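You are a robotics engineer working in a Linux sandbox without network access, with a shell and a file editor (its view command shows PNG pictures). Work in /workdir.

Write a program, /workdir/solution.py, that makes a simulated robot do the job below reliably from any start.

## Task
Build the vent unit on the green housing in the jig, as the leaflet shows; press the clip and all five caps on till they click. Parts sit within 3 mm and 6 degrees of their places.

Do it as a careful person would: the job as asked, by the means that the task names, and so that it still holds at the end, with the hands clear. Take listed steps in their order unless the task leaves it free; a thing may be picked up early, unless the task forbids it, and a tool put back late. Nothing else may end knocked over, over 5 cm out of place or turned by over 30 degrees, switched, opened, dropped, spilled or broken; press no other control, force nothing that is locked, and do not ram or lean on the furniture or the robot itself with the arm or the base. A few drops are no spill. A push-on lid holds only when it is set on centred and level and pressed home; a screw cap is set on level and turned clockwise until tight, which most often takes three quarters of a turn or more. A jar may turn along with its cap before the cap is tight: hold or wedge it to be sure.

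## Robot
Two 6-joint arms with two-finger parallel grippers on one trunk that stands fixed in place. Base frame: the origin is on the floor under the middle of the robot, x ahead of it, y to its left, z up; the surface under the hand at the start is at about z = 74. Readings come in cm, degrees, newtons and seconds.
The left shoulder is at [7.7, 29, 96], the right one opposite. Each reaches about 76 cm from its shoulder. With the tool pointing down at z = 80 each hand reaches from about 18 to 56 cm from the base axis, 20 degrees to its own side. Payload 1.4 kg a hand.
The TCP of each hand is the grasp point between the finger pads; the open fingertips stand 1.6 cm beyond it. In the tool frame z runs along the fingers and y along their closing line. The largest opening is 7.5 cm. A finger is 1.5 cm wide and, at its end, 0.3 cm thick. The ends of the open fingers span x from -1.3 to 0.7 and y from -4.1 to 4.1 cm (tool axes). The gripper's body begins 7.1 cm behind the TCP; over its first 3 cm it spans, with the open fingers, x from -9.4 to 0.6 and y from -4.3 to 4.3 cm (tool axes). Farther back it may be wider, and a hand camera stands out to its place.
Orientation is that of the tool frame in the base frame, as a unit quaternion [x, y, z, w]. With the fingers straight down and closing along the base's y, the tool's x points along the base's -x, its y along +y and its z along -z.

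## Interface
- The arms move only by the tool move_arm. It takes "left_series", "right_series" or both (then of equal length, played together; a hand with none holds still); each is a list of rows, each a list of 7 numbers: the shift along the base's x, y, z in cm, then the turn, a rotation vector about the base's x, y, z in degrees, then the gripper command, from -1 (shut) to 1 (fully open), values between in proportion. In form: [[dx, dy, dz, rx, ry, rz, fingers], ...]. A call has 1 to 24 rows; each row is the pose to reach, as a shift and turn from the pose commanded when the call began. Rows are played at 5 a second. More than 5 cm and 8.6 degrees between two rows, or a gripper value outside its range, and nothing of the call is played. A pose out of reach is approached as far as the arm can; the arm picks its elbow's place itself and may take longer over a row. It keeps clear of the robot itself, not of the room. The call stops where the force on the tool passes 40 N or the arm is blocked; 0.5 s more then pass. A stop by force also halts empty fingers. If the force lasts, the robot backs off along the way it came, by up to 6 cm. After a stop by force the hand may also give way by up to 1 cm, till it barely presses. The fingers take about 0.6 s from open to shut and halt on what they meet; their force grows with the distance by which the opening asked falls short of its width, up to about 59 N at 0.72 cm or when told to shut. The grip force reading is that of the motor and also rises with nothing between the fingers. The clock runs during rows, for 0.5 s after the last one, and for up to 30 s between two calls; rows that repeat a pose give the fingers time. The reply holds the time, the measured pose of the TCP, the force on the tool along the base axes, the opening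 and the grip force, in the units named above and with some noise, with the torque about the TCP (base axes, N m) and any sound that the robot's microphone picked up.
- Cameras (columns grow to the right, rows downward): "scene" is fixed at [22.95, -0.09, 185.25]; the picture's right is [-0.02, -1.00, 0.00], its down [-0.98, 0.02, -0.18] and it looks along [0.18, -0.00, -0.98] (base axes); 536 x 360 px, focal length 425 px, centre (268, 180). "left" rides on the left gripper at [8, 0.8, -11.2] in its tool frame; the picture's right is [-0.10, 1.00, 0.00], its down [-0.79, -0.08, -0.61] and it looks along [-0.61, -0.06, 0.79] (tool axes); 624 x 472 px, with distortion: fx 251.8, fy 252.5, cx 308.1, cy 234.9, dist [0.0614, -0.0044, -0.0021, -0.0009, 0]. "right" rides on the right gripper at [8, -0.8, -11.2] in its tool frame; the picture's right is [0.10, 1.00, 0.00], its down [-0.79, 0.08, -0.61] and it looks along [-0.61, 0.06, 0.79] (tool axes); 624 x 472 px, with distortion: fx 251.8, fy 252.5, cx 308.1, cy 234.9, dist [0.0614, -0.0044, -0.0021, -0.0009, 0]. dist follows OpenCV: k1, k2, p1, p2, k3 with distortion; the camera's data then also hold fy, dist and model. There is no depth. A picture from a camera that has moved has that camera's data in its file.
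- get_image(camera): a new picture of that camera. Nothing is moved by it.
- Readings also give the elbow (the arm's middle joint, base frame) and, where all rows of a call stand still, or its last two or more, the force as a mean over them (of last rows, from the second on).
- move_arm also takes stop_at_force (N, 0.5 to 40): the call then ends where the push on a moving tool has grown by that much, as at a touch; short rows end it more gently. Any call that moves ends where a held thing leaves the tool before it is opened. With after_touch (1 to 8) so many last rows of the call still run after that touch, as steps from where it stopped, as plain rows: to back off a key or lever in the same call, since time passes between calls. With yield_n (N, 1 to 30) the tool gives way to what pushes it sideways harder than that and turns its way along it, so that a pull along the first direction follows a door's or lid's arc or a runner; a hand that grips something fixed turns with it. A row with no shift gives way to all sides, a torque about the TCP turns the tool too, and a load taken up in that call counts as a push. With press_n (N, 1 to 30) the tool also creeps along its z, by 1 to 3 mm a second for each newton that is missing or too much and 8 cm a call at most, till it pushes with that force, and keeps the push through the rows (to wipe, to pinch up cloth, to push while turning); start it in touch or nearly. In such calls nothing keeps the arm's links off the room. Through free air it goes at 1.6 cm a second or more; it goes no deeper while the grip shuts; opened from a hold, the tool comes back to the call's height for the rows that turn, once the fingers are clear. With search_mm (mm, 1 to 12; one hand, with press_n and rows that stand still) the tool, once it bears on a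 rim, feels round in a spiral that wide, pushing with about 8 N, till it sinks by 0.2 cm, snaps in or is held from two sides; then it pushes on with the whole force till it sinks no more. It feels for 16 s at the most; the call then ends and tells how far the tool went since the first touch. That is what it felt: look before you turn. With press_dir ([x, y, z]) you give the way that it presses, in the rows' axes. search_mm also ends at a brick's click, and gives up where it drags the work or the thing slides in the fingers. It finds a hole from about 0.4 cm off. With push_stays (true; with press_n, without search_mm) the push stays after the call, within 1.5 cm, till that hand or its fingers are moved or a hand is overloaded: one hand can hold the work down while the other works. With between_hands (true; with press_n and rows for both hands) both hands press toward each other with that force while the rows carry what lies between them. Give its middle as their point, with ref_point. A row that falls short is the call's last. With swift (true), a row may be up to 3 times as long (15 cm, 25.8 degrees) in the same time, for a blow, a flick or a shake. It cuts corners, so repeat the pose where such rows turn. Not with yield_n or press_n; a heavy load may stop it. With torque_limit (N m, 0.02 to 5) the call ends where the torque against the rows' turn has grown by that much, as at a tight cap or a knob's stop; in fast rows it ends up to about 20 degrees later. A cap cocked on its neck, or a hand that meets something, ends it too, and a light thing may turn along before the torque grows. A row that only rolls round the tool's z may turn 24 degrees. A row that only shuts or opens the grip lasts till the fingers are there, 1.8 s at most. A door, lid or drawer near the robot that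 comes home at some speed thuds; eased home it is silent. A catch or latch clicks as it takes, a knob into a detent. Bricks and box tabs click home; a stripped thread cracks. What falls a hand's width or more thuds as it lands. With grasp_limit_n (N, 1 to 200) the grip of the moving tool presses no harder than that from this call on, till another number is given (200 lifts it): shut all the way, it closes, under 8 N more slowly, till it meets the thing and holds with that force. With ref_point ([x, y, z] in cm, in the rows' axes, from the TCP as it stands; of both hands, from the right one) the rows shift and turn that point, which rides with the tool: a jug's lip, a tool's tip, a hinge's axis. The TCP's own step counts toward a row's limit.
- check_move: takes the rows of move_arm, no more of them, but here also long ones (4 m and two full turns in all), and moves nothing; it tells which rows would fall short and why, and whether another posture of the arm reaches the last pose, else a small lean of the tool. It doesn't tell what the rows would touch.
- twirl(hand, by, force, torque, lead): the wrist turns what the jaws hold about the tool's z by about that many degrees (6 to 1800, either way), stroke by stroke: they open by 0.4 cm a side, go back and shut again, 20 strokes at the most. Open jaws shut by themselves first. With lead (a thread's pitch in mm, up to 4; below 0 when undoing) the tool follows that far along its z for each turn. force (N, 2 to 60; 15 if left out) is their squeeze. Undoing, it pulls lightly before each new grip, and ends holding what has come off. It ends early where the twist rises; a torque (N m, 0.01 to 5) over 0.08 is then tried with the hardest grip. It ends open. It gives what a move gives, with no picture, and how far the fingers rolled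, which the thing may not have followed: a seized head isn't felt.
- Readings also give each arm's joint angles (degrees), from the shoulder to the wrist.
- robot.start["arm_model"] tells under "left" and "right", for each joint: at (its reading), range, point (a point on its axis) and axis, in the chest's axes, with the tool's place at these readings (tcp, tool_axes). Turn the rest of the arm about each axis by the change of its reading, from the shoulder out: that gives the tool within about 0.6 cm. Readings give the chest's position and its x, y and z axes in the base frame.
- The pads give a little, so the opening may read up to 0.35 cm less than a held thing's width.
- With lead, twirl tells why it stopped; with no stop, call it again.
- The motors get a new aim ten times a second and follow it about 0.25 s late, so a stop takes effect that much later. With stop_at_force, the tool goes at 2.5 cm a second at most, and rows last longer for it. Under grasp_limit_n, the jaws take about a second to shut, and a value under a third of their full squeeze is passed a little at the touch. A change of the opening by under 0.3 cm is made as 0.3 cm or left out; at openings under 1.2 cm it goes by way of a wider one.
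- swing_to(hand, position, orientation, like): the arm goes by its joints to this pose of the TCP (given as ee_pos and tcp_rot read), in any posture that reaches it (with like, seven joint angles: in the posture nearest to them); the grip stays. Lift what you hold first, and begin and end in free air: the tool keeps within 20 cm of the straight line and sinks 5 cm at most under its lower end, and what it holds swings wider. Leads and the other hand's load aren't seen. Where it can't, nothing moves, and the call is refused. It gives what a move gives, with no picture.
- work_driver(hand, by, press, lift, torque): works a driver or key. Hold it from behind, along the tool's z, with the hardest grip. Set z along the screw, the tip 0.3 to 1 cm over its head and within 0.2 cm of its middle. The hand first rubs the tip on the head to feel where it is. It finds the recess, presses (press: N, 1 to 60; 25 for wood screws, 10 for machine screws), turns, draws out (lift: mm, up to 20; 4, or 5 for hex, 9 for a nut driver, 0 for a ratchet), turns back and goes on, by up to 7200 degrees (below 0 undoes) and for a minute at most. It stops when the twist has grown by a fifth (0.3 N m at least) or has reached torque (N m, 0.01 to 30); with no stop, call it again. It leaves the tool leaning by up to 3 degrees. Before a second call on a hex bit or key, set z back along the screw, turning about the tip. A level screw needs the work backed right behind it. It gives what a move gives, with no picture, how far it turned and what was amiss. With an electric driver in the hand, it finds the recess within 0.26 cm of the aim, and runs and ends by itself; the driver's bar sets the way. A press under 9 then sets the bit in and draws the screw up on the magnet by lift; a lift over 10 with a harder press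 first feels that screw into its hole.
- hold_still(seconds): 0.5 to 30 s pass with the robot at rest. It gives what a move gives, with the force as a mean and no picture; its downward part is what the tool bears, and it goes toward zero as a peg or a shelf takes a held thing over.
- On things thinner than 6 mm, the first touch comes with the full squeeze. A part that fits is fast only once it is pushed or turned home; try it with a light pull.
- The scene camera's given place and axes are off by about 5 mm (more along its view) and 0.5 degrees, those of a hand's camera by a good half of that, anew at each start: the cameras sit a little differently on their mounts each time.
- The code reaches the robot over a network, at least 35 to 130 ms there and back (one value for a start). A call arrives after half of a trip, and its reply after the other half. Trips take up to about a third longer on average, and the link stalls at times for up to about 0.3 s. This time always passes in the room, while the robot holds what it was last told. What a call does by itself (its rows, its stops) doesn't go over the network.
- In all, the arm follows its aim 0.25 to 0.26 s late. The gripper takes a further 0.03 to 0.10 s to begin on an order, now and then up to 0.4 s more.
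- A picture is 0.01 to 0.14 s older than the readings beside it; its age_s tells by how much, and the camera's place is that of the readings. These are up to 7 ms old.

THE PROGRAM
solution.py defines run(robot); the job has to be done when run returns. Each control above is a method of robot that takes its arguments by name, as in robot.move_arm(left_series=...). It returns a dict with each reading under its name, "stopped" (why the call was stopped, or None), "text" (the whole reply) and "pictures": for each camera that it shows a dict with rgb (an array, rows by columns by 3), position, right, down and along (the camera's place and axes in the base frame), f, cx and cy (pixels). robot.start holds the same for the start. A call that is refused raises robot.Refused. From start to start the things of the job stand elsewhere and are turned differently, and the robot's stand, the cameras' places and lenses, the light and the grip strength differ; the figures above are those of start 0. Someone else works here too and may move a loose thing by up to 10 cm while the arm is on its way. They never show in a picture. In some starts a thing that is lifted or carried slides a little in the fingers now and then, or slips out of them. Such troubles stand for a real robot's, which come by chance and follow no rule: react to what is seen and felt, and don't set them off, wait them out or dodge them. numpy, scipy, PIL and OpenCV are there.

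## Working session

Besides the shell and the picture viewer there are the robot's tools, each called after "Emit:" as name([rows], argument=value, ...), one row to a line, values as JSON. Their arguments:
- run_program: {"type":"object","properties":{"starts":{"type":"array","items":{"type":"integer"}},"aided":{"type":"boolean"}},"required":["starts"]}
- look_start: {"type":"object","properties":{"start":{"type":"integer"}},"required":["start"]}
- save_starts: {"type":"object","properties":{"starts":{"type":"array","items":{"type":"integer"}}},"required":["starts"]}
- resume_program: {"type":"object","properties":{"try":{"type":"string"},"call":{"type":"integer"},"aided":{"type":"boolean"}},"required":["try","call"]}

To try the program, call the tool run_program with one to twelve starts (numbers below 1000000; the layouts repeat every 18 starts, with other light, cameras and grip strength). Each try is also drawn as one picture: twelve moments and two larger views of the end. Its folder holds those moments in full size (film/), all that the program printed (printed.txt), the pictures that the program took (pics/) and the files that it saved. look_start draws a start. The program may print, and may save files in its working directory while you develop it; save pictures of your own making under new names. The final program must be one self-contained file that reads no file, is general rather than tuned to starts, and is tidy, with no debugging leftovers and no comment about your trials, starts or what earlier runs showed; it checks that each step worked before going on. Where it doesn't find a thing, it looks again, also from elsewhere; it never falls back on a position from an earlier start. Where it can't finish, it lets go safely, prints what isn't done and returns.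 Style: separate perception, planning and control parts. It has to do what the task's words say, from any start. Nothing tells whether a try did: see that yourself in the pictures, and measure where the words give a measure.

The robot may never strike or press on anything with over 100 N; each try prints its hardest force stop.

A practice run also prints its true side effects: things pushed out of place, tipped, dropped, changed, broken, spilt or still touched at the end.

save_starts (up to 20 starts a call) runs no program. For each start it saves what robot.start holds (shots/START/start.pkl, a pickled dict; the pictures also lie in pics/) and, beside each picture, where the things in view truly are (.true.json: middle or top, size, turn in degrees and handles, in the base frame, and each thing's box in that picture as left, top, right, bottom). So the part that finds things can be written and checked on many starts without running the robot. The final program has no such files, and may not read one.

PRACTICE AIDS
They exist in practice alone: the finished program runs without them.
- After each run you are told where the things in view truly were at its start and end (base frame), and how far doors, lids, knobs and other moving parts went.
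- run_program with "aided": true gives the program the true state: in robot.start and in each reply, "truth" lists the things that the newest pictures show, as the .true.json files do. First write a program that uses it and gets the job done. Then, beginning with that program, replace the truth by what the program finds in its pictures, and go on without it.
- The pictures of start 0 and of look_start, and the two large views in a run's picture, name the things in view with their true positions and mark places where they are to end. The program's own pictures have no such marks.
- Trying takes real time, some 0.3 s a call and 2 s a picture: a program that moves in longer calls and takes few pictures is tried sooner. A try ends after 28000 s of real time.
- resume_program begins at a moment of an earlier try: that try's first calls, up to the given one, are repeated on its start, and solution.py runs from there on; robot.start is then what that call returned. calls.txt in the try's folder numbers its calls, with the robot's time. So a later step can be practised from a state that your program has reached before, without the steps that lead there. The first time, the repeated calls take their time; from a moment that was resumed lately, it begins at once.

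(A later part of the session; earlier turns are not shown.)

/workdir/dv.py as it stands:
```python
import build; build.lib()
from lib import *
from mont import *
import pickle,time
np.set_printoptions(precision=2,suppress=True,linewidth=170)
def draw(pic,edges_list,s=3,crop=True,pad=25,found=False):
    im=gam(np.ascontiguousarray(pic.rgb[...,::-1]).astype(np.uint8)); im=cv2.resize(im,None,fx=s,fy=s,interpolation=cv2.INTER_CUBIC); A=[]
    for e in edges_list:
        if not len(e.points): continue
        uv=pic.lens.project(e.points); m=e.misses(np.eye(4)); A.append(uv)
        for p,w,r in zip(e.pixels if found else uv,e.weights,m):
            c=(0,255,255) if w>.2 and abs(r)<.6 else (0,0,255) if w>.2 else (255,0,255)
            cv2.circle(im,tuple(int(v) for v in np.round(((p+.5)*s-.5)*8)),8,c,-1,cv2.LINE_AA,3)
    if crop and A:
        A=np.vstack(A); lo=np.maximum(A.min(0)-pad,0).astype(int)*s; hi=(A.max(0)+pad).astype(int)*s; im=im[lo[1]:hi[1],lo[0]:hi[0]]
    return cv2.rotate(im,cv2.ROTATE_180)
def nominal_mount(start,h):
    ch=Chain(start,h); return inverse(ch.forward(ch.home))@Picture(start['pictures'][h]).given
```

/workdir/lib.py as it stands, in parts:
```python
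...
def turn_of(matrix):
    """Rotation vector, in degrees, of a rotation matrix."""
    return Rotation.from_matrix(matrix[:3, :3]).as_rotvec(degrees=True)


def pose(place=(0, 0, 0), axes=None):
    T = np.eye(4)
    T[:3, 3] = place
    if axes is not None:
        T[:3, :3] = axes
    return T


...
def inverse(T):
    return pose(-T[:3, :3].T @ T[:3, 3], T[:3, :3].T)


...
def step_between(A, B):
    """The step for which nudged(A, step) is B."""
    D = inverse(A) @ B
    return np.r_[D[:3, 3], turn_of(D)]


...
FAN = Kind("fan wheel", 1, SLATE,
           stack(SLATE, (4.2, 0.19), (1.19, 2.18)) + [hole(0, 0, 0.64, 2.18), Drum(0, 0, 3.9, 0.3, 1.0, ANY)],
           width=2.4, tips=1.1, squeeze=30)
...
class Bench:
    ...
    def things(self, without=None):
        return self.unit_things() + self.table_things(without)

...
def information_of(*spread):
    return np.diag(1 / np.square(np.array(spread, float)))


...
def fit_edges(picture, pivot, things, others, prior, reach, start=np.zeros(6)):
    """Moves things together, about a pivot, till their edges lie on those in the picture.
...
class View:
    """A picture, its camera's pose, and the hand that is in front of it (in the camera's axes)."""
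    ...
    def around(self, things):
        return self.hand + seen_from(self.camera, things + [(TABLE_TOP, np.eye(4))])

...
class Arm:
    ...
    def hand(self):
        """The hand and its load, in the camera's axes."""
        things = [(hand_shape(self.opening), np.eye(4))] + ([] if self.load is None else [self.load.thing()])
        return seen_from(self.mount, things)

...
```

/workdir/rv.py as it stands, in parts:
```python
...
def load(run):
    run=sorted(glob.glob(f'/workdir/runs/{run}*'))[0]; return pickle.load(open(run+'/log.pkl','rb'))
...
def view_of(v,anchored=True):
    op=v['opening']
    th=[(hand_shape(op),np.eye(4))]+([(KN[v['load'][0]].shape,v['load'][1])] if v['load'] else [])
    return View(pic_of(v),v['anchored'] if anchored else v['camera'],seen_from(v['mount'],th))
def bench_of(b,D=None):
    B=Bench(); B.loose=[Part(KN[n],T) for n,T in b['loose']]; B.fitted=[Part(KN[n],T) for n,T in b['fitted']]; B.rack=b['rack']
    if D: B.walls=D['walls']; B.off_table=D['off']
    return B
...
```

```bash
cd /workdir; cat runs/012_start2/notes.txt | cut -c1-260
```

```text
[c34 p16] missing []
[c34 p16] brass bush cost 1.4 True [0.   0.   1.18]
[c41 p18] take brass bush left lean 0 [-0.07 -0.22  0.1 ] [-0.1  -0.04  0.02] z 0.13 err [-0.03  0.06  0.12] open 1.08
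[c43 p19]   anchor True [ 0.04 -0.02 -0.02] [-0.05  0.16  0.08]
[c43 p19]   load 0.94 67 [ 0.03 -0.05 -0.03  0.01 -0.12  0.  ]
[c45 p20]   anchor True [ 0.06  0.07 -0.02] [ 0.04 -0.09  0.16]
[c45 p20]   load 0.94 66 [ 0.02 -0.03 -0.04 -0.19 -0.06  0.  ]
[c49 p20]   hover [-0.05  0.02  4.58  0.05  0.14 -0.03]
[c50 p20]   dip [ 0.07  0.03  3.37 -0.1  -0.07 -0.03] [0.1, -0.5, -0.5]
[c51 p20]   down [ 0.05 -0.05  1.06 -0.1  -0.07 -0.03] [2.2, -0.7, -0.3] 1.08
[c52 p21]   anchor True [0.07 0.01 0.05] [ 0.09  0.18 -0.2 ]
[c52 p21]   load 0.84 41 [ 0.01 -0.01 -0.01  0.13  0.21  0.  ]
[c56 p22]   fitted 0.88 [-0.   -0.02 -0.02  0.11  0.78  0.  ]
[c56 p22] fan wheel cost 2.0 True [0.   0.   1.43]
[c62 p24] take fan wheel left lean 14 [ 0.73 -0.18  0.35] [ 0.02  0.2  -0.12] z 0.22 err [ 0.   -0.06  0.34] open 2.26
[c65 p25]   anchor True [ 0.01 -0.07  0.05] [ 0.04  0.17 -0.09]
[c65 p25]   load 0.22 166 [ 0.05 -0.1   0.02  0.14  0.55 -0.41]
[c68 p26]   anchor True [-0.03 -0.01 -0.04] [-0.09 -0.08 -0.01]
[c68 p26]   load 0.24 169 [ 0.05 -0.06  0.03 -0.01  0.7  -0.17]
[c68 p26]   hover [-0.03 -0.01  4.03 -0.01  0.1  -0.1 ]
[c69 p26]   dip [ 0.2  -0.11  3.14 -0.09 -0.36  0.01] [1.1, -1.3, 3.4]
[c70 p26]   down [ 0.14 -0.24  3.   -0.06 -0.37 -0.22] [-0.1, 0.4, 10.5] 2.26
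[c71 p27]   anchor True [0.03 0.15 0.17] [-0.08  0.08  0.14]
[c71 p27]   load 0.30 169 [ 0.07 -0.06  0.02 -0.02  0.76 -0.25]
[c75 p28]   fitted 0.17 [ 0.01 -0.01  0.14  0.93  0.91 -0.  ]
[c75 p28] spindle clip cost 6.6 False [-18. -21.   0.]
[c84 p30] take spindle clip left lean 37 [-0.02  0.12  0.03] [-0.05 -0.03  0.05] z 0.08 err [ 0.05 -0.16  0.4 ] open 1.66
[c85 p30] reply None ["left hand out of reach, approached as far as the arm can: row 17 (row 17: the arm would meet the robot's body; short by 2.5 cm and 0.0 degrees)"]
[c86 p30] reply None ["left hand out of reach, approached as far as the arm can: row 2 (row 2: the arm would meet the robot's body; short by 0.9 cm and 0.0 degrees)"]
[c87 p30] spindle clip cost 2.4 True [0.  0.  3.7]
[c96 p32] take spindle clip left lean 0 [-1.45 -0.4  -0.03] [-0.07 -0.03  0.14] z 0.11 err [-0.16  0.18  0.21] open 1.70
[c98 p33]   anchor True [0.04 0.03 0.  ] [-0.06  0.07 -0.03]
[c98 p33]   load 0.76 37 [ 0.03 -0.03  0.07  0.06  0.1  -0.  ]
[c106 p34]   anchor True [-0.04  0.06  0.07] [-0.01 -0.05  0.1 ]
[c106 p34]   load 0.72 36 [ 0.    0.    0.   -0.03  0.02 -0.  ]
[c112 p34]   hover [-0.06  0.25  5.5  -0.04 -0.19 -0.39]
[c113 p34]   dip [-0.11  0.13  5.36 -0.04 -0.2  -0.39] [-1.1, 0.5, 10.2]
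[c115 p35] reply stopped in row 3 (left hand): it sank and bears again, or is held from two sides; the commanded pose is now the measured one ['the left tool went since the first touch: [0.3, -0.18, -1.91]', 'heard: snap', 'stopped in row 3 (left hand): it san
[c115 p35]   search [ 0.08 -0.07  3.61  1.14  0.67 -0.75] [-0.6, -0.9, -1.1]
[c116 p35]   down [ 0.24 -0.    3.58  0.15 -0.57 -0.28] [-0.6, -0.3, 2.7] 1.70
[c117 p35]   down [ 0.25 -0.02  3.54  0.03 -0.55 -0.27] [-0.5, 0.5, 5.7] 1.70
[c118 p35]   down [ 0.28  0.02  3.48 -0.07 -0.42 -0.16] [-1.9, 0.0, 7.2] 1.70
[c119 p36]   anchor True [-0.19 -0.02  0.03] [-0.21 -0.32 -0.09]
[c119 p36]   load 0.84 37 [-0.01  0.01  0.04 -0.01 -0.    0.  ]
[c123 p37]   fitted 0.98 [ 0.03  0.    0.02 -0.12  0.02  0.  ]
[c123 p37] filter cost 2.4 True [6.3  0.   1.18]
[c132 p39] take filter left lean 0 [-0.04  0.27  0.11] [-0.02  0.16  0.02] z 1.33 err [-0.08 -0.19 -0.47] open 0.44
[c134 p40]   anchor True [-0.03  0.21 -0.07] [-0.25  0.07  0.12]
[c134 p40]   load 0.96 48 [-0.03 -0.01 -0.   -0.1  -0.48  0.45]
[c142 p41]   anchor True [ 0.03 -0.01  0.06] [ 0.35 -0.03 -0.07]
[c142 p41]   load 0.98 52 [-0.02  0.01  0.   -0.01  0.1  -0.04]
[c148 p41]   hover [ 0.06 -0.08  3.53  0.    0.36 -0.05]
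[c149 p41]   dip [ 0.06 -0.1   2.43 -0.07  0.12 -0.05] [-1.6, 0.3, 0.1]
[c150 p41]   down [ 0.14 -0.13  1.23 -0.06 -0.05 -0.05] [-0.5, -0.9, 3.3] 0.44
[c151 p42]   anchor True [0.04 0.01 0.04] [ 0.04  0.18 -0.01]
[c151 p42]   load 0.92 40 [-0.01 -0.   -0.    0.01 -0.24 -0.2 ]
[c155 p43]   fitted 0.93 [ 0.01  0.05  0.12 -1.44  0.43 -0.25]
[c155 p43] filter cost 1.6 True [-0.   -6.3   1.18]
[c164 p45] take filter left lean 0 [0.01 0.33 0.11] [ 0.    0.12 -0.08] z 1.23 err [ 0.11 -0.19 -0.3 ] open 0.44
[c166 p46]   anchor True [ 0.09 -0.13 -0.03] [0.43 0.58 0.27]
[c166 p46]   load 0.94 50 [ 0.02 -0.01  0.01  0.4   0.18  0.28]
[c174 p47]   anchor True [ 0.07 -0.03 -0.05] [0.17 0.04 0.11]
[c174 p47]   load 0.89 48 [-0.   -0.    0.01 -0.09  0.07  0.1 ]
[c180 p47]   hover [ 0.12 -0.18  3.63 -0.06 -0.33  0.01]
[c181 p47]   dip [-0.02 -0.1   3.31 -0.07 -0.22 -0.1 ] [-1.0, -0.1, 3.6]
[c183 p48] reply stopped in row 3 (left hand): it sank and bears again, or is held from two sides; the commanded pose is now the measured one ['the left tool went since the first touch: [0.37, 0.06, -1.34]', 'stopped in row 3 (left hand): it sank and bears aga
[c183 p48]   search [ 0.18 -0.15  2.04 -0.86  2.06  0.39] [-0.3, 0.4, 0.4]
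[c184 p48]   down [ 0.35 -0.2   2.03 -0.98 -0.58  0.14] [2.7, 0.5, 5.7] 0.44
[c185 p49]   anchor True [-0.04  0.17  0.2 ] [-0.38 -0.14  0.08]
[c185 p49]   load 0.76 49 [ 0.01 -0.02  0.    0.69  0.38 -0.04]
[c189 p50]   fitted 0.82 [-0.04  0.01  0.23 -1.54 -1.96  0.92]
[c189 p50] filter cost 1.5 True [0.   6.3  1.18]
[c196 p52] take filter left lean 0 [0.09 0.33 0.1 ] [-0.01  0.07 -0.03] z 1.27 err [ 0.02 -0.1  -0.21] open 0.44
[c198 p53]   anchor True [ 0.09  0.22 -0.21] [-0.86  0.38  0.01]
[c198 p53]   load 0.98 53 [-0.03 -0.02  0.02 -0.05 -0.57  0.49]
[c206 p54]   anchor True [-0.02 -0.07  0.  ] [ 0.23 -0.06 -0.11]
[c206 p54]   load 0.96 53 [-0.02 -0.01  0.01 -0.15 -0.33 -0.05]
[c212 p54]   hover [ 0.13 -0.1   3.8  -0.1  -0.43 -0.16]
[c213 p54]   dip [ 0.35 -0.08  3.18 -0.2  -0.77 -0.15] [-0.1, -0.6, 3.8]
[c214 p54]   down [ 0.32 -0.06  2.95 -0.09 -0.77 -0.16] [-3.7, 0.7, 11.7] 0.44
[c215 p55]   anchor True [-0.09 -0.03  0.19] [-0.17 -0.24 -0.11]
[c215 p55]   load 0.83 52 [-0.01  0.01  0.05  0.18 -0.57 -0.3 ]
[c219 p56]   fitted 0.95 [ 0.01  0.    0.18 -0.06 -0.31 -0.99]
[c219 p56] filter cost 2.4 True [-6.3   0.    1.18]
[c225 p58] take filter left lean 7 [-0.19  0.43  0.06] [ 0.   -0.03  0.04] z 1.30 err [ 0.09 -0.03  0.04] open 0.44
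[c227 p59]   anchor True [ 0.09 -0.05 -0.05] [ 0.61  0.17 -0.05]
[c227 p59]   load 0.95 47 [-0.03 -0.01 -0.02  0.5  -0.55  0.34]
[c235 p60]   anchor True [-0.05 -0.01  0.01] [0.01 0.03 0.1 ]
[c235 p60]   load 0.96 49 [-0.03  0.    0.01  0.04 -0.05 -0.1 ]
[c241 p60]   hover [ 0.14 -0.09  3.84 -0.27 -0.22 -0.1 ]
[c242 p60]   dip [ 0.28 -0.12  3.33 -0.42 -0.37  0.08] [-1.0, 0.9, 5.0]
[c244 p61] reply None ['the left tool went since the first touch: [0.06, 0.01, -0.03]']
[c244 p61]   search [ 0.42 -0.18  3.23 -0.83 -2.34  0.27] [-1.0, 0.7, 10.0]
[c245 p61]   down [ 0.44 -0.12  3.04 -0.14 -1.26  0.12] [-1.8, 1.7, 24.5] 0.44
[c246 p62]   anchor True [0.04 0.   0.3 ] [-0.12 -0.18 -0.04]
[c246 p62]   load 0.96 50 [ 0.   -0.01  0.02 -0.24  0.03 -0.  ]
[c250 p63]   fitted 0.00 [ 0.   -0.    0.   -0.01  0.1  -0.04]
[c250 p63] rubber damper cost 2.3 True [-5.6  -5.6   3.61]
[c259 p65] take rubber damper left lean 0 [0.12 0.09 0.02] [ 0.06  0.03 -0.02] z -0.01 err [-0.84  0.17 -0.07] open 1.66
[c261 p66]   anchor True [-0.03  0.05 -0.02] [-0.06 -0.01  0.05]
[c261 p66]   load 0.80 51 [-0.03  0.06 -0.08 -0.35 -0.09  0.  ]
[c269 p67]   anchor True [-0.04  0.01  0.02] [ 0.16  0.03 -0.05]
[c269 p67]   load 0.78 51 [ 0.   -0.   -0.02  0.02  0.   -0.  ]
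[c275 p67]   hover [-1.1   0.32  4.78 -1.59  1.7   0.02]
[c276 p67]   dip [-1.05  0.25  4.47 -1.95  1.67  0.14] [0.5, -1.0, 4.9]
[c277 p67]   down [-1.04  0.21  4.26 -2.06  1.69  0.4 ] [-1.1, 0.6, 11.0] 1.64
[c278 p68]   anchor True [-0.1   0.02  0.18] [-0.09 -0.17 -0.05]
[c278 p68]   load 0.72 50 [ 0.   -0.01 -0.02 -0.06  0.03 -0.  ]
[c282 p69]   fitted 0.06 [ 0.    0.01 -0.11 -0.05 -0.03  0.  ]
[c282 p69] rubber damper cost 3.0 True [-5.6   5.6   3.61]
[c291 p71] take rubber damper left lean 7 [ 0.04 -0.07  0.06] [-0.06  0.03  0.11] z 0.17 err [-0.79  0.18 -0.04] open 1.66
[c293 p72]   anchor True [0.03 0.04 0.05] [-0.25  0.25 -0.13]
[c293 p72]   load 0.58 54 [ 0.02 -0.07  0.    0.16  0.03 -0.  ]
[c301 p73]   anchor True [0.06 0.03 0.04] [-0.    0.04  0.18]
[c301 p73]   load 0.61 55 [ 0.01 -0.03 -0.03  0.03 -0.04 -0.  ]
[c307 p73]   hover [-0.61  0.18  5.67 -2.74 -0.98 -0.26]
[c308 p73]   dip [-0.99  0.04  3.84 -2.92 -0.08 -0.29] [-1.6, 0.3, 3.5]
[c309 p73]   down [-0.9   0.02  3.27 -2.98 -0.33 -0.41] [-2.1, 1.5, 12.4] 1.66
[c310 p74]   anchor False [0. 0. 0.] [0. 0. 0.]
[c310 p74]   load 0.28 47 [ 0.   -0.02  0.05  0.07  0.04  0.  ]
[c314 p75]   fitted 0.10 [ 0.02 -0.01  0.38  0.08  0.19  0.  ]
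[c314 p75] rubber damper cost 4.8 True [ 5.6  -5.6   3.61]
[c321 p77] take rubber damper right lean 27 [ 0.28 -0.03 -0.12] [ 0.02  0.14 -0.1 ] z -0.21 err [ 0.07  0.03 -0.05] open 1.63
[c324 p78]   anchor False [0. 0. 0.] [ 0.  0. -0.]
[c324 p78]   load 0.67 62 [ 0.08  0.03  0.04 -0.15  0.08  0.  ]
[c332 p79]   anchor False [0. 0. 0.] [ 0. -0. -0.]
[c332 p79]   load 0.70 61 [ 0.05  0.03 -0.03 -0.05 -0.1   0.  ]
[c338 p79]   hover [ 0.01  0.    6.33 -0.07  0.01 -0.15]
[c339 p79]   dip [ 0.08  0.08  5.08  0.16 -0.29 -0.13] [-1.5, -1.4, -0.4]
[c340 p79]   down [ 0.16  0.21  3.46  0.16 -0.29 -0.13] [1.2, 3.0, 0.6] 1.72
[c341 p80]   anchor False [0. 0. 0.] [-0.  0.  0.]
[c341 p80]   load 0.50 26 [-0.    0.   -0.01  0.02 -0.01 -0.  ]
[c345 p81]   fitted 0.80 [ 0.03 -0.01 -0.05  0.47 -0.32  0.  ]
[c345 p81] rubber damper cost 0.9 False [-18. -15.   0.]
[c351 p83] take rubber damper right lean 0 [ 0.51  0.68 -0.04] [ 0.03  0.14 -0.18] z -0.23 err [-0.01 -0.11 -0.04] open 1.63
[c354 p83] rubber damper cost 2.6 True [5.6  5.6  3.61]
[c364 p85] take rubber damper left lean 0 [ 0.14 -0.3   0.03] [-0.1  -0.04  0.07] z 0.11 err [-0.74  0.14 -0.22] open 1.66
[c366 p86]   anchor False [0. 0. 0.] [-0.  0. -0.]
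[c366 p86]   load 0.72 51 [-0.01 -0.04 -0.06 -0.04  0.07 -0.  ]
[c374 p87]   anchor False [0. 0. 0.] [-0. -0.  0.]
[c374 p87]   load 0.63 48 [-0.01 -0.02 -0.04 -0.02  0.1  -0.  ]
[c380 p87]   hover [-1.12  0.17  5.37 -1.39  2.    0.03]
[c381 p87]   dip [-1.04  0.2   5.26 -1.27  1.7   0.03] [0.2, 0.2, 6.5]
[c382 p87]   down [-1.03  0.26  5.12 -1.16  1.65  0.28] [-1.7, 0.2, 13.3] 1.64
[c383 p88]   anchor False [0. 0. 0.] [ 0. -0. -0.]
[c383 p88]   load 0.64 49 [-0.02 -0.01 -0.03 -0.01 -0.01 -0.  ]
[c387 p89]   fitted 0.00 [ 0.    0.    0.01 -0.02  0.1  -0.  ]
[c387 p89] cover cost 1.1 True [0.   0.   4.81]
[c396 p91] take cover left lean 0 [ 0.11 -0.24  0.13] [ 0.03 -0.02 -0.04] z 0.08 err [-0.88  0.44 -0.33] open 2.50
[c398 p92]   anchor True [0.11 0.09 0.05] [0.2  0.07 0.25]
[c398 p92]   load 0.92 297 [-0.03 -0.06  0.01  0.17 -1.2  -1.72]
[c406 p93]   anchor True [-0.03 -0.05  0.06] [ 0.01 -0.11 -0.14]
[c406 p93]   load 0.97 244 [-0.01  0.01  0.01  0.25  0.   -0.03]
[c412 p93]   hover [-0.17  1.16  6.79  0.96 -1.04  0.11]
[c413 p93]   dip [-0.23  1.2   6.47  0.79 -1.48  0.11] [-3.3, 2.1, 13.3]
[c415 p94] reply None ['the left tool went since the first touch: [0.2, -0.14, 0.17]']
[c415 p94]   search [-0.06  0.98  6.74  0.73  0.72  0.92] [0.6, 0.5, 8.1]
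[c416 p94]   down [-0.09  0.83  6.42  1.72  0.12  0.76] [-1.8, 2.8, 18.2] 2.50
[c417 p95]   anchor True [0.03 0.15 0.16] [-0.04  0.11  0.23]
[c417 p95]   load 0.90 203 [-0.    0.06  0.01  2.69  0.32  0.6 ]
[c421 p96]   fitted 0.32 [ 0.12  0.02  0.45  1.88 -1.19  0.45]
[c421 p96] corner cap cost 1.6 True [-5.6  -5.6   5.07]
[c430 p98] take corner cap left lean 0 [-0.07 -0.12 -0.1 ] [ 0.07  0.04 -0.15] z -0.25 err [ 0.6  -1.66 -0.03] open 0.00
[c430 p98] TROUBLE the fingers have missed the corner cap
```

```bash
cd /workdir; python3 rv.py 012 17 28
```

```text
(no output)
```

View /workdir/v/m.png

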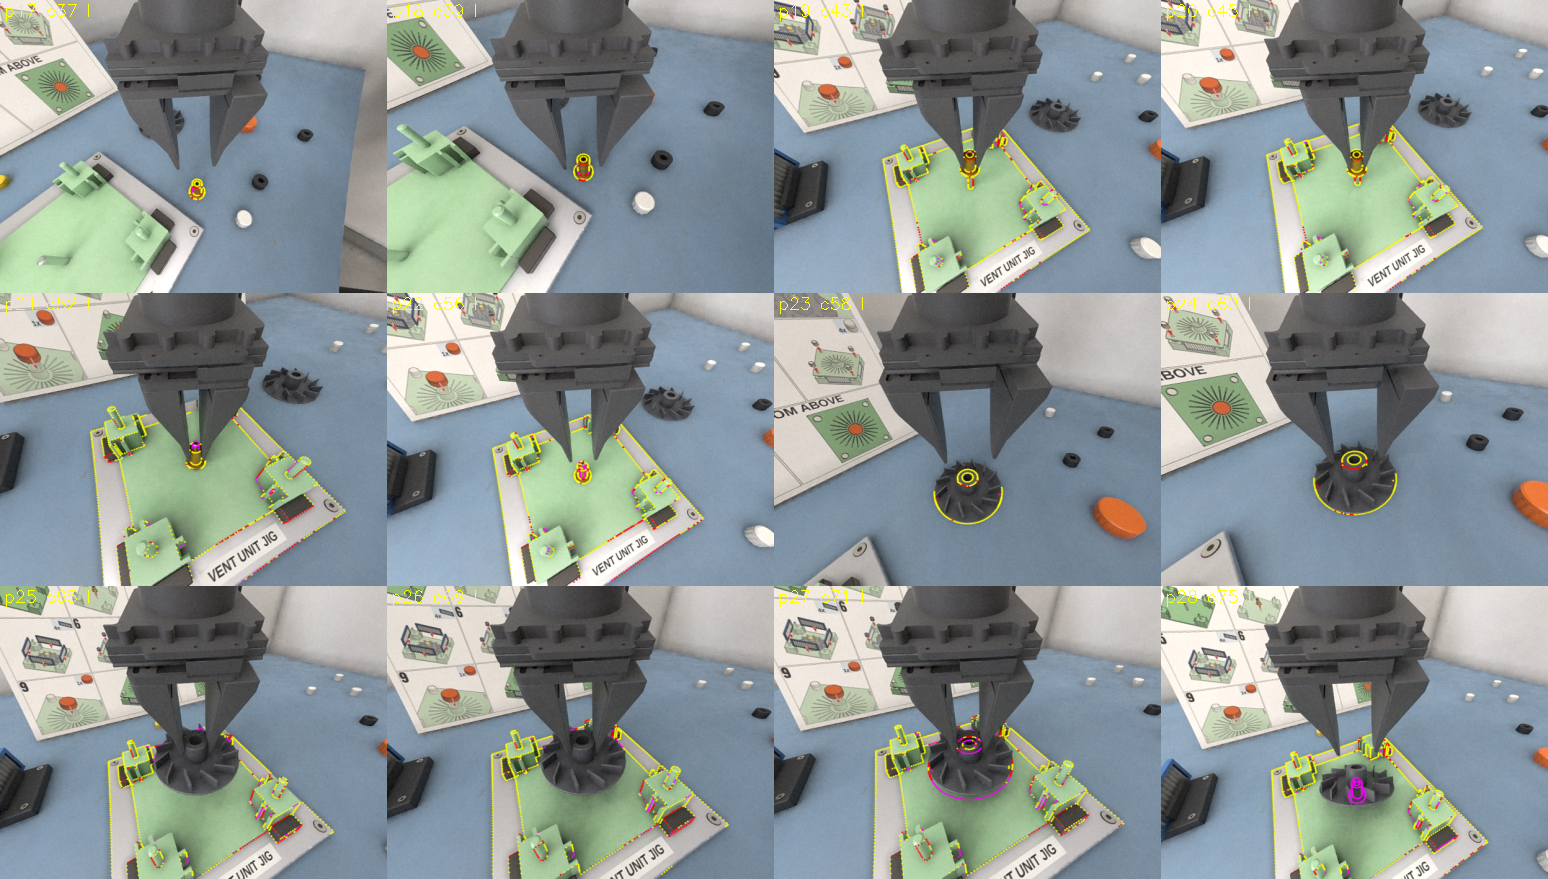

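```bash
cd /workdir; python3 rv.py 012 24,25,28,33,35,36,39,41,42,48,54,61 p; python3 - <<'E'
from rv import *
D=load('012')
for n in (25,26,27):
    v=D['views'][n-1]; V=view_of(v); B=bench_of(v['bench']); seen=inverse(v['mount'])@v['load'][1]
    others=V.hand[:1]+View(V.picture,V.camera,[]).around(B.things())
    f=fit_edges(V.picture,seen,[(FAN.shape,seen)],others,information_of(.4,.4,.4,10,10,1),16); print(f.support,step_between(seen,f.pose),'in tool',(v['mount']@f.pose)[:3,3],turn_of(v['mount']@f.pose@inverse(v['load'][1])),v['load'][1][:3,3])
for m in D['moves']:
    if 55<m['call']<66: print(m['call'],m['tool'][:3,3],m['reply']['left_gripper_width'],m['reply']['left_gripper_force'],m['reply']['left_contact_force'])
E
```

```text
0.9236111111111112 [ 0.13 -0.15  0.49 -0.51  0.11  0.  ] in tool [ 0.2  -0.03  2.66] [ 0.45 -0.25 -0.11] [0.51 0.   3.09]
0.7931034482758621 [ 0.11 -0.12  0.42  3.58  3.69 -0.  ] in tool [ 0.25 -0.02  2.72] [-0.35  5.13  0.11] [0.51 0.   3.09]
0.8206896551724138 [ 0.12 -0.13  0.41  3.53  3.62 -0.  ] in tool [ 0.24 -0.02  2.74] [-0.37  5.04  0.11] [0.51 0.   3.09]
57 [  5.67 -19.93   8.35] 4.38 0.1 [1.3, -0.8, 0.8]
59 [  6.46 -20.34   4.16] 4.38 0.0 [-2.3, 1.7, 0.3]
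61 [  6.54 -20.12   3.34] 4.38 0.1 [-0.8, 0.6, 0.6]
62 [  6.58 -20.17   3.19] 2.26 28.9 [-0.8, 1.7, -0.4]
63 [  6.66 -11.99  11.74] 2.26 28.0 [4.2, -3.1, 1.1]
64 [-0.23  0.13  8.55] 2.26 28.3 [-0.1, 0.3, -0.4]
```

View /workdir/v/m.png

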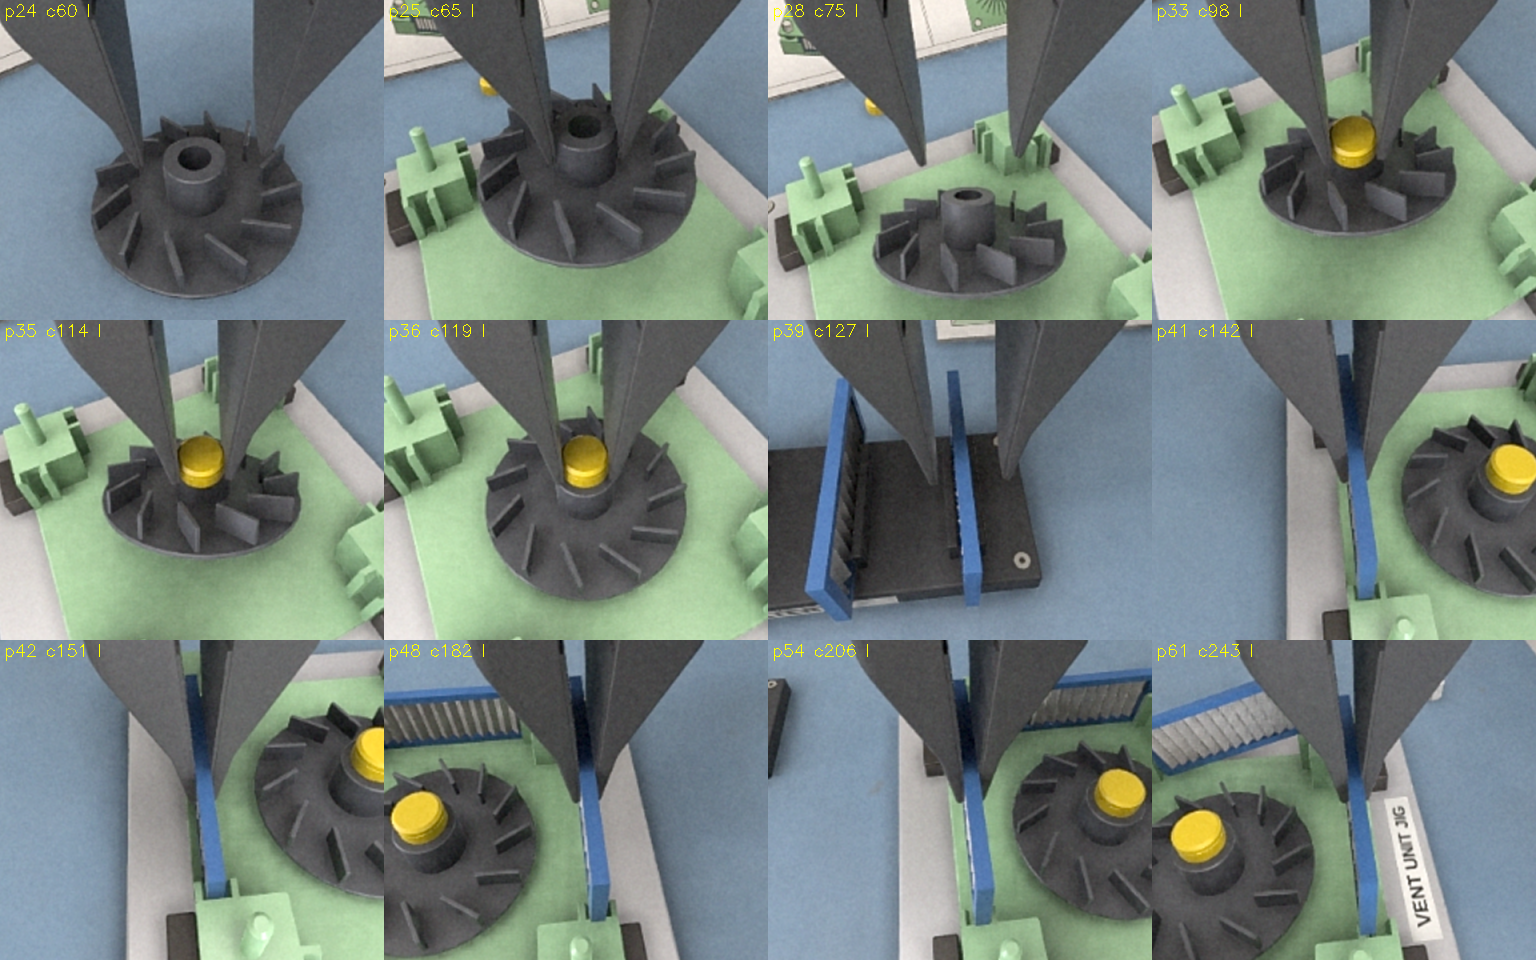

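```bash
cd /workdir && ls && wc -l src/*.py && cat build.py && cat src/a_geom.py
```

```text
ba.py
ba0.py
bp.py
build.py
cal.pkl
cams.pkl
col.py
col2.py
devlog.py
dv.py
em.py
em2.py
em3.py
exlib.py
ff.py
fr.py
hs.py
kin.py
lib.py
mont.py
obs.pkl
old
pics
runs
rv.py
shots
solution.py
src
start0
t1.py
t10.py
t11.py
t12.py
t13.py
t14.py
t2.py
t3.py
t4.py
t5.py
t6.py
t7.py
t8.py
t9.py
v
x_cam.py
x_fric.py
x_fric2.py
x_job.py
x_survey.py
x_tr.py
  245 src/a_geom.py
  167 src/b_shapes.py
  233 src/c_vision.py
  230 src/c_wfind.py
  116 src/d_kinematics.py
  217 src/e_plan.py
  109 src/f_control.py
  212 src/g_job.py
 1529 total
import glob,sys
def text(): return ''.join(open(f).read() for f in sorted(glob.glob('/workdir/src/*.py')))
def lib(): open('/workdir/lib.py','w').write(text())
if __name__=='__main__':
    lib()
    if len(sys.argv)>1:
        t=text().rstrip()+'\n'
        for f in sys.argv[1:]:
            if f!='final': t+='\n\n'+open(f).read()
        open('/workdir/solution.py','w').write(t)
"""Builds the vent unit on the housing in the jig with a two-armed robot.

Lengths are in cm and angles in degrees.  Poses are 4 x 4 matrices.  The file has these parts:
geometry, shapes of the things, perception, planning, control, and the job itself.
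"""
import itertools
from collections import namedtuple
from functools import cached_property, lru_cache

import cv2
import numpy as np
from scipy.linalg import block_diag
from scipy.ndimage import gaussian_filter1d, map_coordinates, maximum_filter1d
from scipy.spatial import ConvexHull
from scipy.spatial.transform import Rotation

# ======================================================================================
# Geometry
# ======================================================================================

UP = np.array([0.0, 0.0, 1.0])


def unit(v):
    v = np.asarray(v, float)
    return v / np.maximum(np.linalg.norm(v, axis=-1, keepdims=True), 1e-12)


def turn(rotvec):
    """Rotation matrix of a rotation vector in degrees."""
    return cv2.Rodrigues(np.radians(np.asarray(rotvec, float)))[0]


def turn_of(matrix):
    """Rotation vector, in degrees, of a rotation matrix."""
    return Rotation.from_matrix(matrix[:3, :3]).as_rotvec(degrees=True)


def pose(place=(0, 0, 0), axes=None):
    T = np.eye(4)
    T[:3, 3] = place
    if axes is not None:
        T[:3, :3] = axes
    return T


def flat_pose(place, yaw=0.0):
    return pose(place, turn([0, 0, yaw]))


def inverse(T):
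    return pose(-T[:3, :3].T @ T[:3, 3], T[:3, :3].T)


def apply(T, points):
    """Many points moved by one pose, or one point moved by many poses."""
    return np.asarray(points, float) @ np.swapaxes(T[..., :3, :3], -1, -2) + T[..., :3, 3]


def shifted(T, shift):
    return pose(T[:3, 3] + shift, T[:3, :3])


def nudged(T, step):
    """T moved by a step of six numbers (shift, turn) in its own axes."""
    return T @ pose(step[:3], turn(step[3:]))


def step_between(A, B):
    """The step for which nudged(A, step) is B."""
    D = inverse(A) @ B
    return np.r_[D[:3, 3], turn_of(D)]


def heading_of(vector):
    return np.degrees(np.arctan2(vector[..., 1], vector[..., 0]))


def yaw_of(T):
    return heading_of(T[:3, 0])


def tilt_of(T):
    return np.degrees(np.arccos(np.clip(T[2, 2], -1, 1)))


def wrap(angle, period=360.0):
    return (angle + period / 2) % period - period / 2


class Block:
    """A convex solid with flat faces."""

    def __init__(self, corners, stuff):
        self.stuff = stuff
        self.corners = np.asarray(corners, float)
        hull = ConvexHull(self.corners)
        planes = hull.equations
        first = np.argmax(planes[:, :3] @ planes[:, :3].T > 0.99999, axis=1)
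        self.planes = planes[np.unique(first)]
        edges = {}
        for k, (triangle, others) in enumerate(zip(hull.simplices, hull.neighbors)):
            for corner, other in zip(triangle, others):
                if first[k] != first[other]:
                    edges[tuple(sorted(set(triangle) - {corner}))] = (planes[k, :3], planes[other, :3])
        self.edges = [(self.corners[a], self.corners[b], faces) for (a, b), faces in sorted(edges.items())]


def box(x, y, z, stuff, yaw=0):
    return Block(np.array(list(itertools.product(x, y, z))) @ turn([0, 0, yaw]).T, stuff)


Drum = namedtuple("Drum", "x y radius bottom top stuff")


class Shape:
    """A rigid thing made of blocks and upright drums, with points along its edges.

    A solid whose stuff is ANY only hides what is behind it.
    """

    def __init__(self, solids, spacing=0.25):
        self.solids = solids
        self.blocks = [s for s in solids if isinstance(s, Block)]
        self.drums = [s for s in solids if isinstance(s, Drum)]
        self.stuff = np.array([s.stuff for s in self.blocks + self.drums])
        most = max([len(b.planes) for b in self.blocks], default=1)
        self.planes = np.array([np.resize(b.planes, (most, 4)) for b in self.blocks], np.float32)
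        self.rounds = np.array([d[:5] for d in self.drums], float).reshape(-1, 5)
        self.spacing = spacing
        rows = []
        for block in self.blocks:
            for a, b, faces in block.edges:
                rows += [np.r_[a + t * (b - a), unit(b - a), faces[0], faces[1]]
                         for t in self._fractions(np.linalg.norm(b - a))]
        for drum in self.drums:
            for angle in 2 * np.pi * self._fractions(max(2 * np.pi * drum.radius, 12 * spacing)):
                out = np.array([np.cos(angle), np.sin(angle), 0])
                for z, end in ((drum.bottom, -UP), (drum.top, UP)):
                    if end[2] > 0 or drum.top - drum.bottom > 0.1:
                        rows.append(np.r_[drum.radius * out + [drum.x, drum.y, z], -out[1], out[0], 0, out, end])
        self.rows = np.array(rows)
        corners = [b.corners for b in self.blocks]
        corners += [[(x - r, y - r, bottom), (x + r, y + r, top)] for x, y, r, bottom, top in self.rounds]
        self.low, self.high = np.vstack(corners).min(0), np.vstack(corners).max(0)

    def _fractions(self, length):
        count = int(length / self.spacing + 0.37)
        return (np.arange(count) + 0.5) / max(count, 1)

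    def outline(self, eye):
        """Points on the edges and outlines that face the eye, and the directions of these edges."""
        sight = eye - self.rows[:, :3]
        facing = ((sight * self.rows[:, 6:9]).sum(1) > 0) | ((sight * self.rows[:, 9:]).sum(1) > 0)
        points, ways = [self.rows[:, :3]], [self.rows[:, 3:6]]
        for x, y, radius, bottom, top in self.rounds:
            heights = bottom + (top - bottom) * self._fractions(top - bottom)
            toward = np.arctan2(eye[1] - y, eye[0] - x)
            spread = np.arccos(min(radius / np.hypot(eye[0] - x, eye[1] - y), 1.0))
            for angle in (toward - spread, toward + spread):
                foot = [x + radius * np.cos(angle), y + radius * np.sin(angle), 0]
                points.append(foot + heights[:, None] * UP)
                ways.append(np.tile(UP, (len(heights), 1)))
        points, ways = np.vstack(points), np.vstack(ways)
        return points, ways, np.r_[facing, np.ones(len(points) - len(facing), bool)]

    def cast(self, eye, rays):
        """For each ray: how far it goes to this shape, what stuff it meets and the normal there."""
        depth, stuff, normal = np.full(len(rays), np.inf), np.zeros(len(rays), int), np.zeros((len(rays), 3))
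        with np.errstate(divide="ignore", invalid="ignore"):
            ends = (np.array([self.low, self.high]) - eye)[:, None] / rays
            near = np.flatnonzero(ends.min(0).max(1) <= ends.max(0).min(1))
            if not len(near):
                return depth, stuff, normal
            rays = rays[near]
            hits = [hit(eye, rays) for hit, solids in ((self._hit_blocks, self.blocks), (self._hit_drums, self.drums))
                    if solids]
        reach, normals = np.hstack([h[0] for h in hits]), np.hstack([h[1] for h in hits])
        each, first = np.arange(len(rays)), reach.argmin(1)
        depth[near], stuff[near], normal[near] = reach[each, first], self.stuff[first], normals[each, first]
        return depth, stuff, normal

    def _hit_blocks(self, eye, rays):
        normals = self.planes[..., :3]
        slope = np.einsum("bpk,rk->prb", normals, rays.astype(np.float32), optimize=True)
        t = -(normals @ eye + self.planes[..., 3]).T[:, None].astype(np.float32) / slope
        entries = np.where(slope < 0, t, -np.inf)
        enter, leave = entries.max(0), np.where(slope >= 0, t, np.inf).min(0)
        reach = np.where((enter < leave) & (enter > 0), enter, np.inf)
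        return reach, normals[np.arange(len(normals)), entries.argmax(0)]

    def _hit_drums(self, eye, rays):
        x, y, radius, bottom, top = self.rounds.T
        ox, oy, dx, dy, dz = eye[0] - x, eye[1] - y, rays[:, :1], rays[:, 1:2], rays[:, 2:]
        a, b = dx * dx + dy * dy, ox * dx + oy * dy
        root = np.sqrt(b * b - a * (ox * ox + oy * oy - radius * radius))
        t_low, t_high = (bottom - eye[2]) / dz, (top - eye[2]) / dz
        wall, lid = (-b - root) / a, np.minimum(t_low, t_high)
        enter, leave = np.maximum(wall, lid), np.minimum((-b + root) / a, np.maximum(t_low, t_high))
        reach = np.where((enter < leave) & (enter > 0), enter, np.inf)
        side = np.stack([(ox + wall * dx) / radius, (oy + wall * dy) / radius, 0 * wall], -1)
        return reach, np.where((wall > lid)[..., None], side, -np.sign(dz)[..., None] * UP)


def cast(things, eye, rays):
    """Casts rays at (shape, pose) pairs: depth, stuff, normal and the index of what each ray meets."""
    depth, stuff = np.full(len(rays), 1e4), np.zeros(len(rays), int)
    normal, index = np.zeros((len(rays), 3)), np.full(len(rays), -1)
    for k, (shape, T) in enumerate(things):
        d, s, n = shape.cast(apply(inverse(T), eye), rays @ T[:3, :3])
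        first = d < depth
        depth[first], stuff[first], normal[first], index[first] = d[first], s[first], n[first] @ T[:3, :3].T, k
    return depth, stuff, normal, index


class Lens:
    """Maps between points in a camera's axes and its pixels."""

    def __init__(self, data):
        self.height, self.width = data["rgb"].shape[:2]
        self.focal = np.array([data["f"], data.get("fy", data["f"])], float)
        self.centre = np.array([data["cx"], data["cy"]], float) - 0.5
        self.k1, self.k2, self.p1, self.p2, self.k3 = data.get("dist", np.zeros(5))

    def _distort(self, xy):
        x, y = xy[..., 0], xy[..., 1]
        r2 = np.minimum(x * x + y * y, 4.0)
        gain = 1 + r2 * (self.k1 + r2 * (self.k2 + r2 * self.k3))
        return np.stack([x * gain + 2 * self.p1 * x * y + self.p2 * (r2 + 2 * x * x),
                         y * gain + 2 * self.p2 * x * y + self.p1 * (r2 + 2 * y * y)], -1)

    def project(self, points):
        return self._distort(points[..., :2] / np.maximum(points[..., 2:], 0.01)) * self.focal + self.centre

    def rays(self, pixels):
        wanted = (np.asarray(pixels, float) - self.centre) / self.focal
        xy = wanted.copy()
        for _ in range(8):
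            xy += 0.85 * (wanted - self._distort(xy))
        return unit(np.concatenate([xy, np.ones_like(xy[..., :1])], -1))

    def shows(self, pixels, margin=0):
        return np.all((pixels >= margin) & (pixels <= np.array([self.width, self.height]) - 1 - margin), -1)
```

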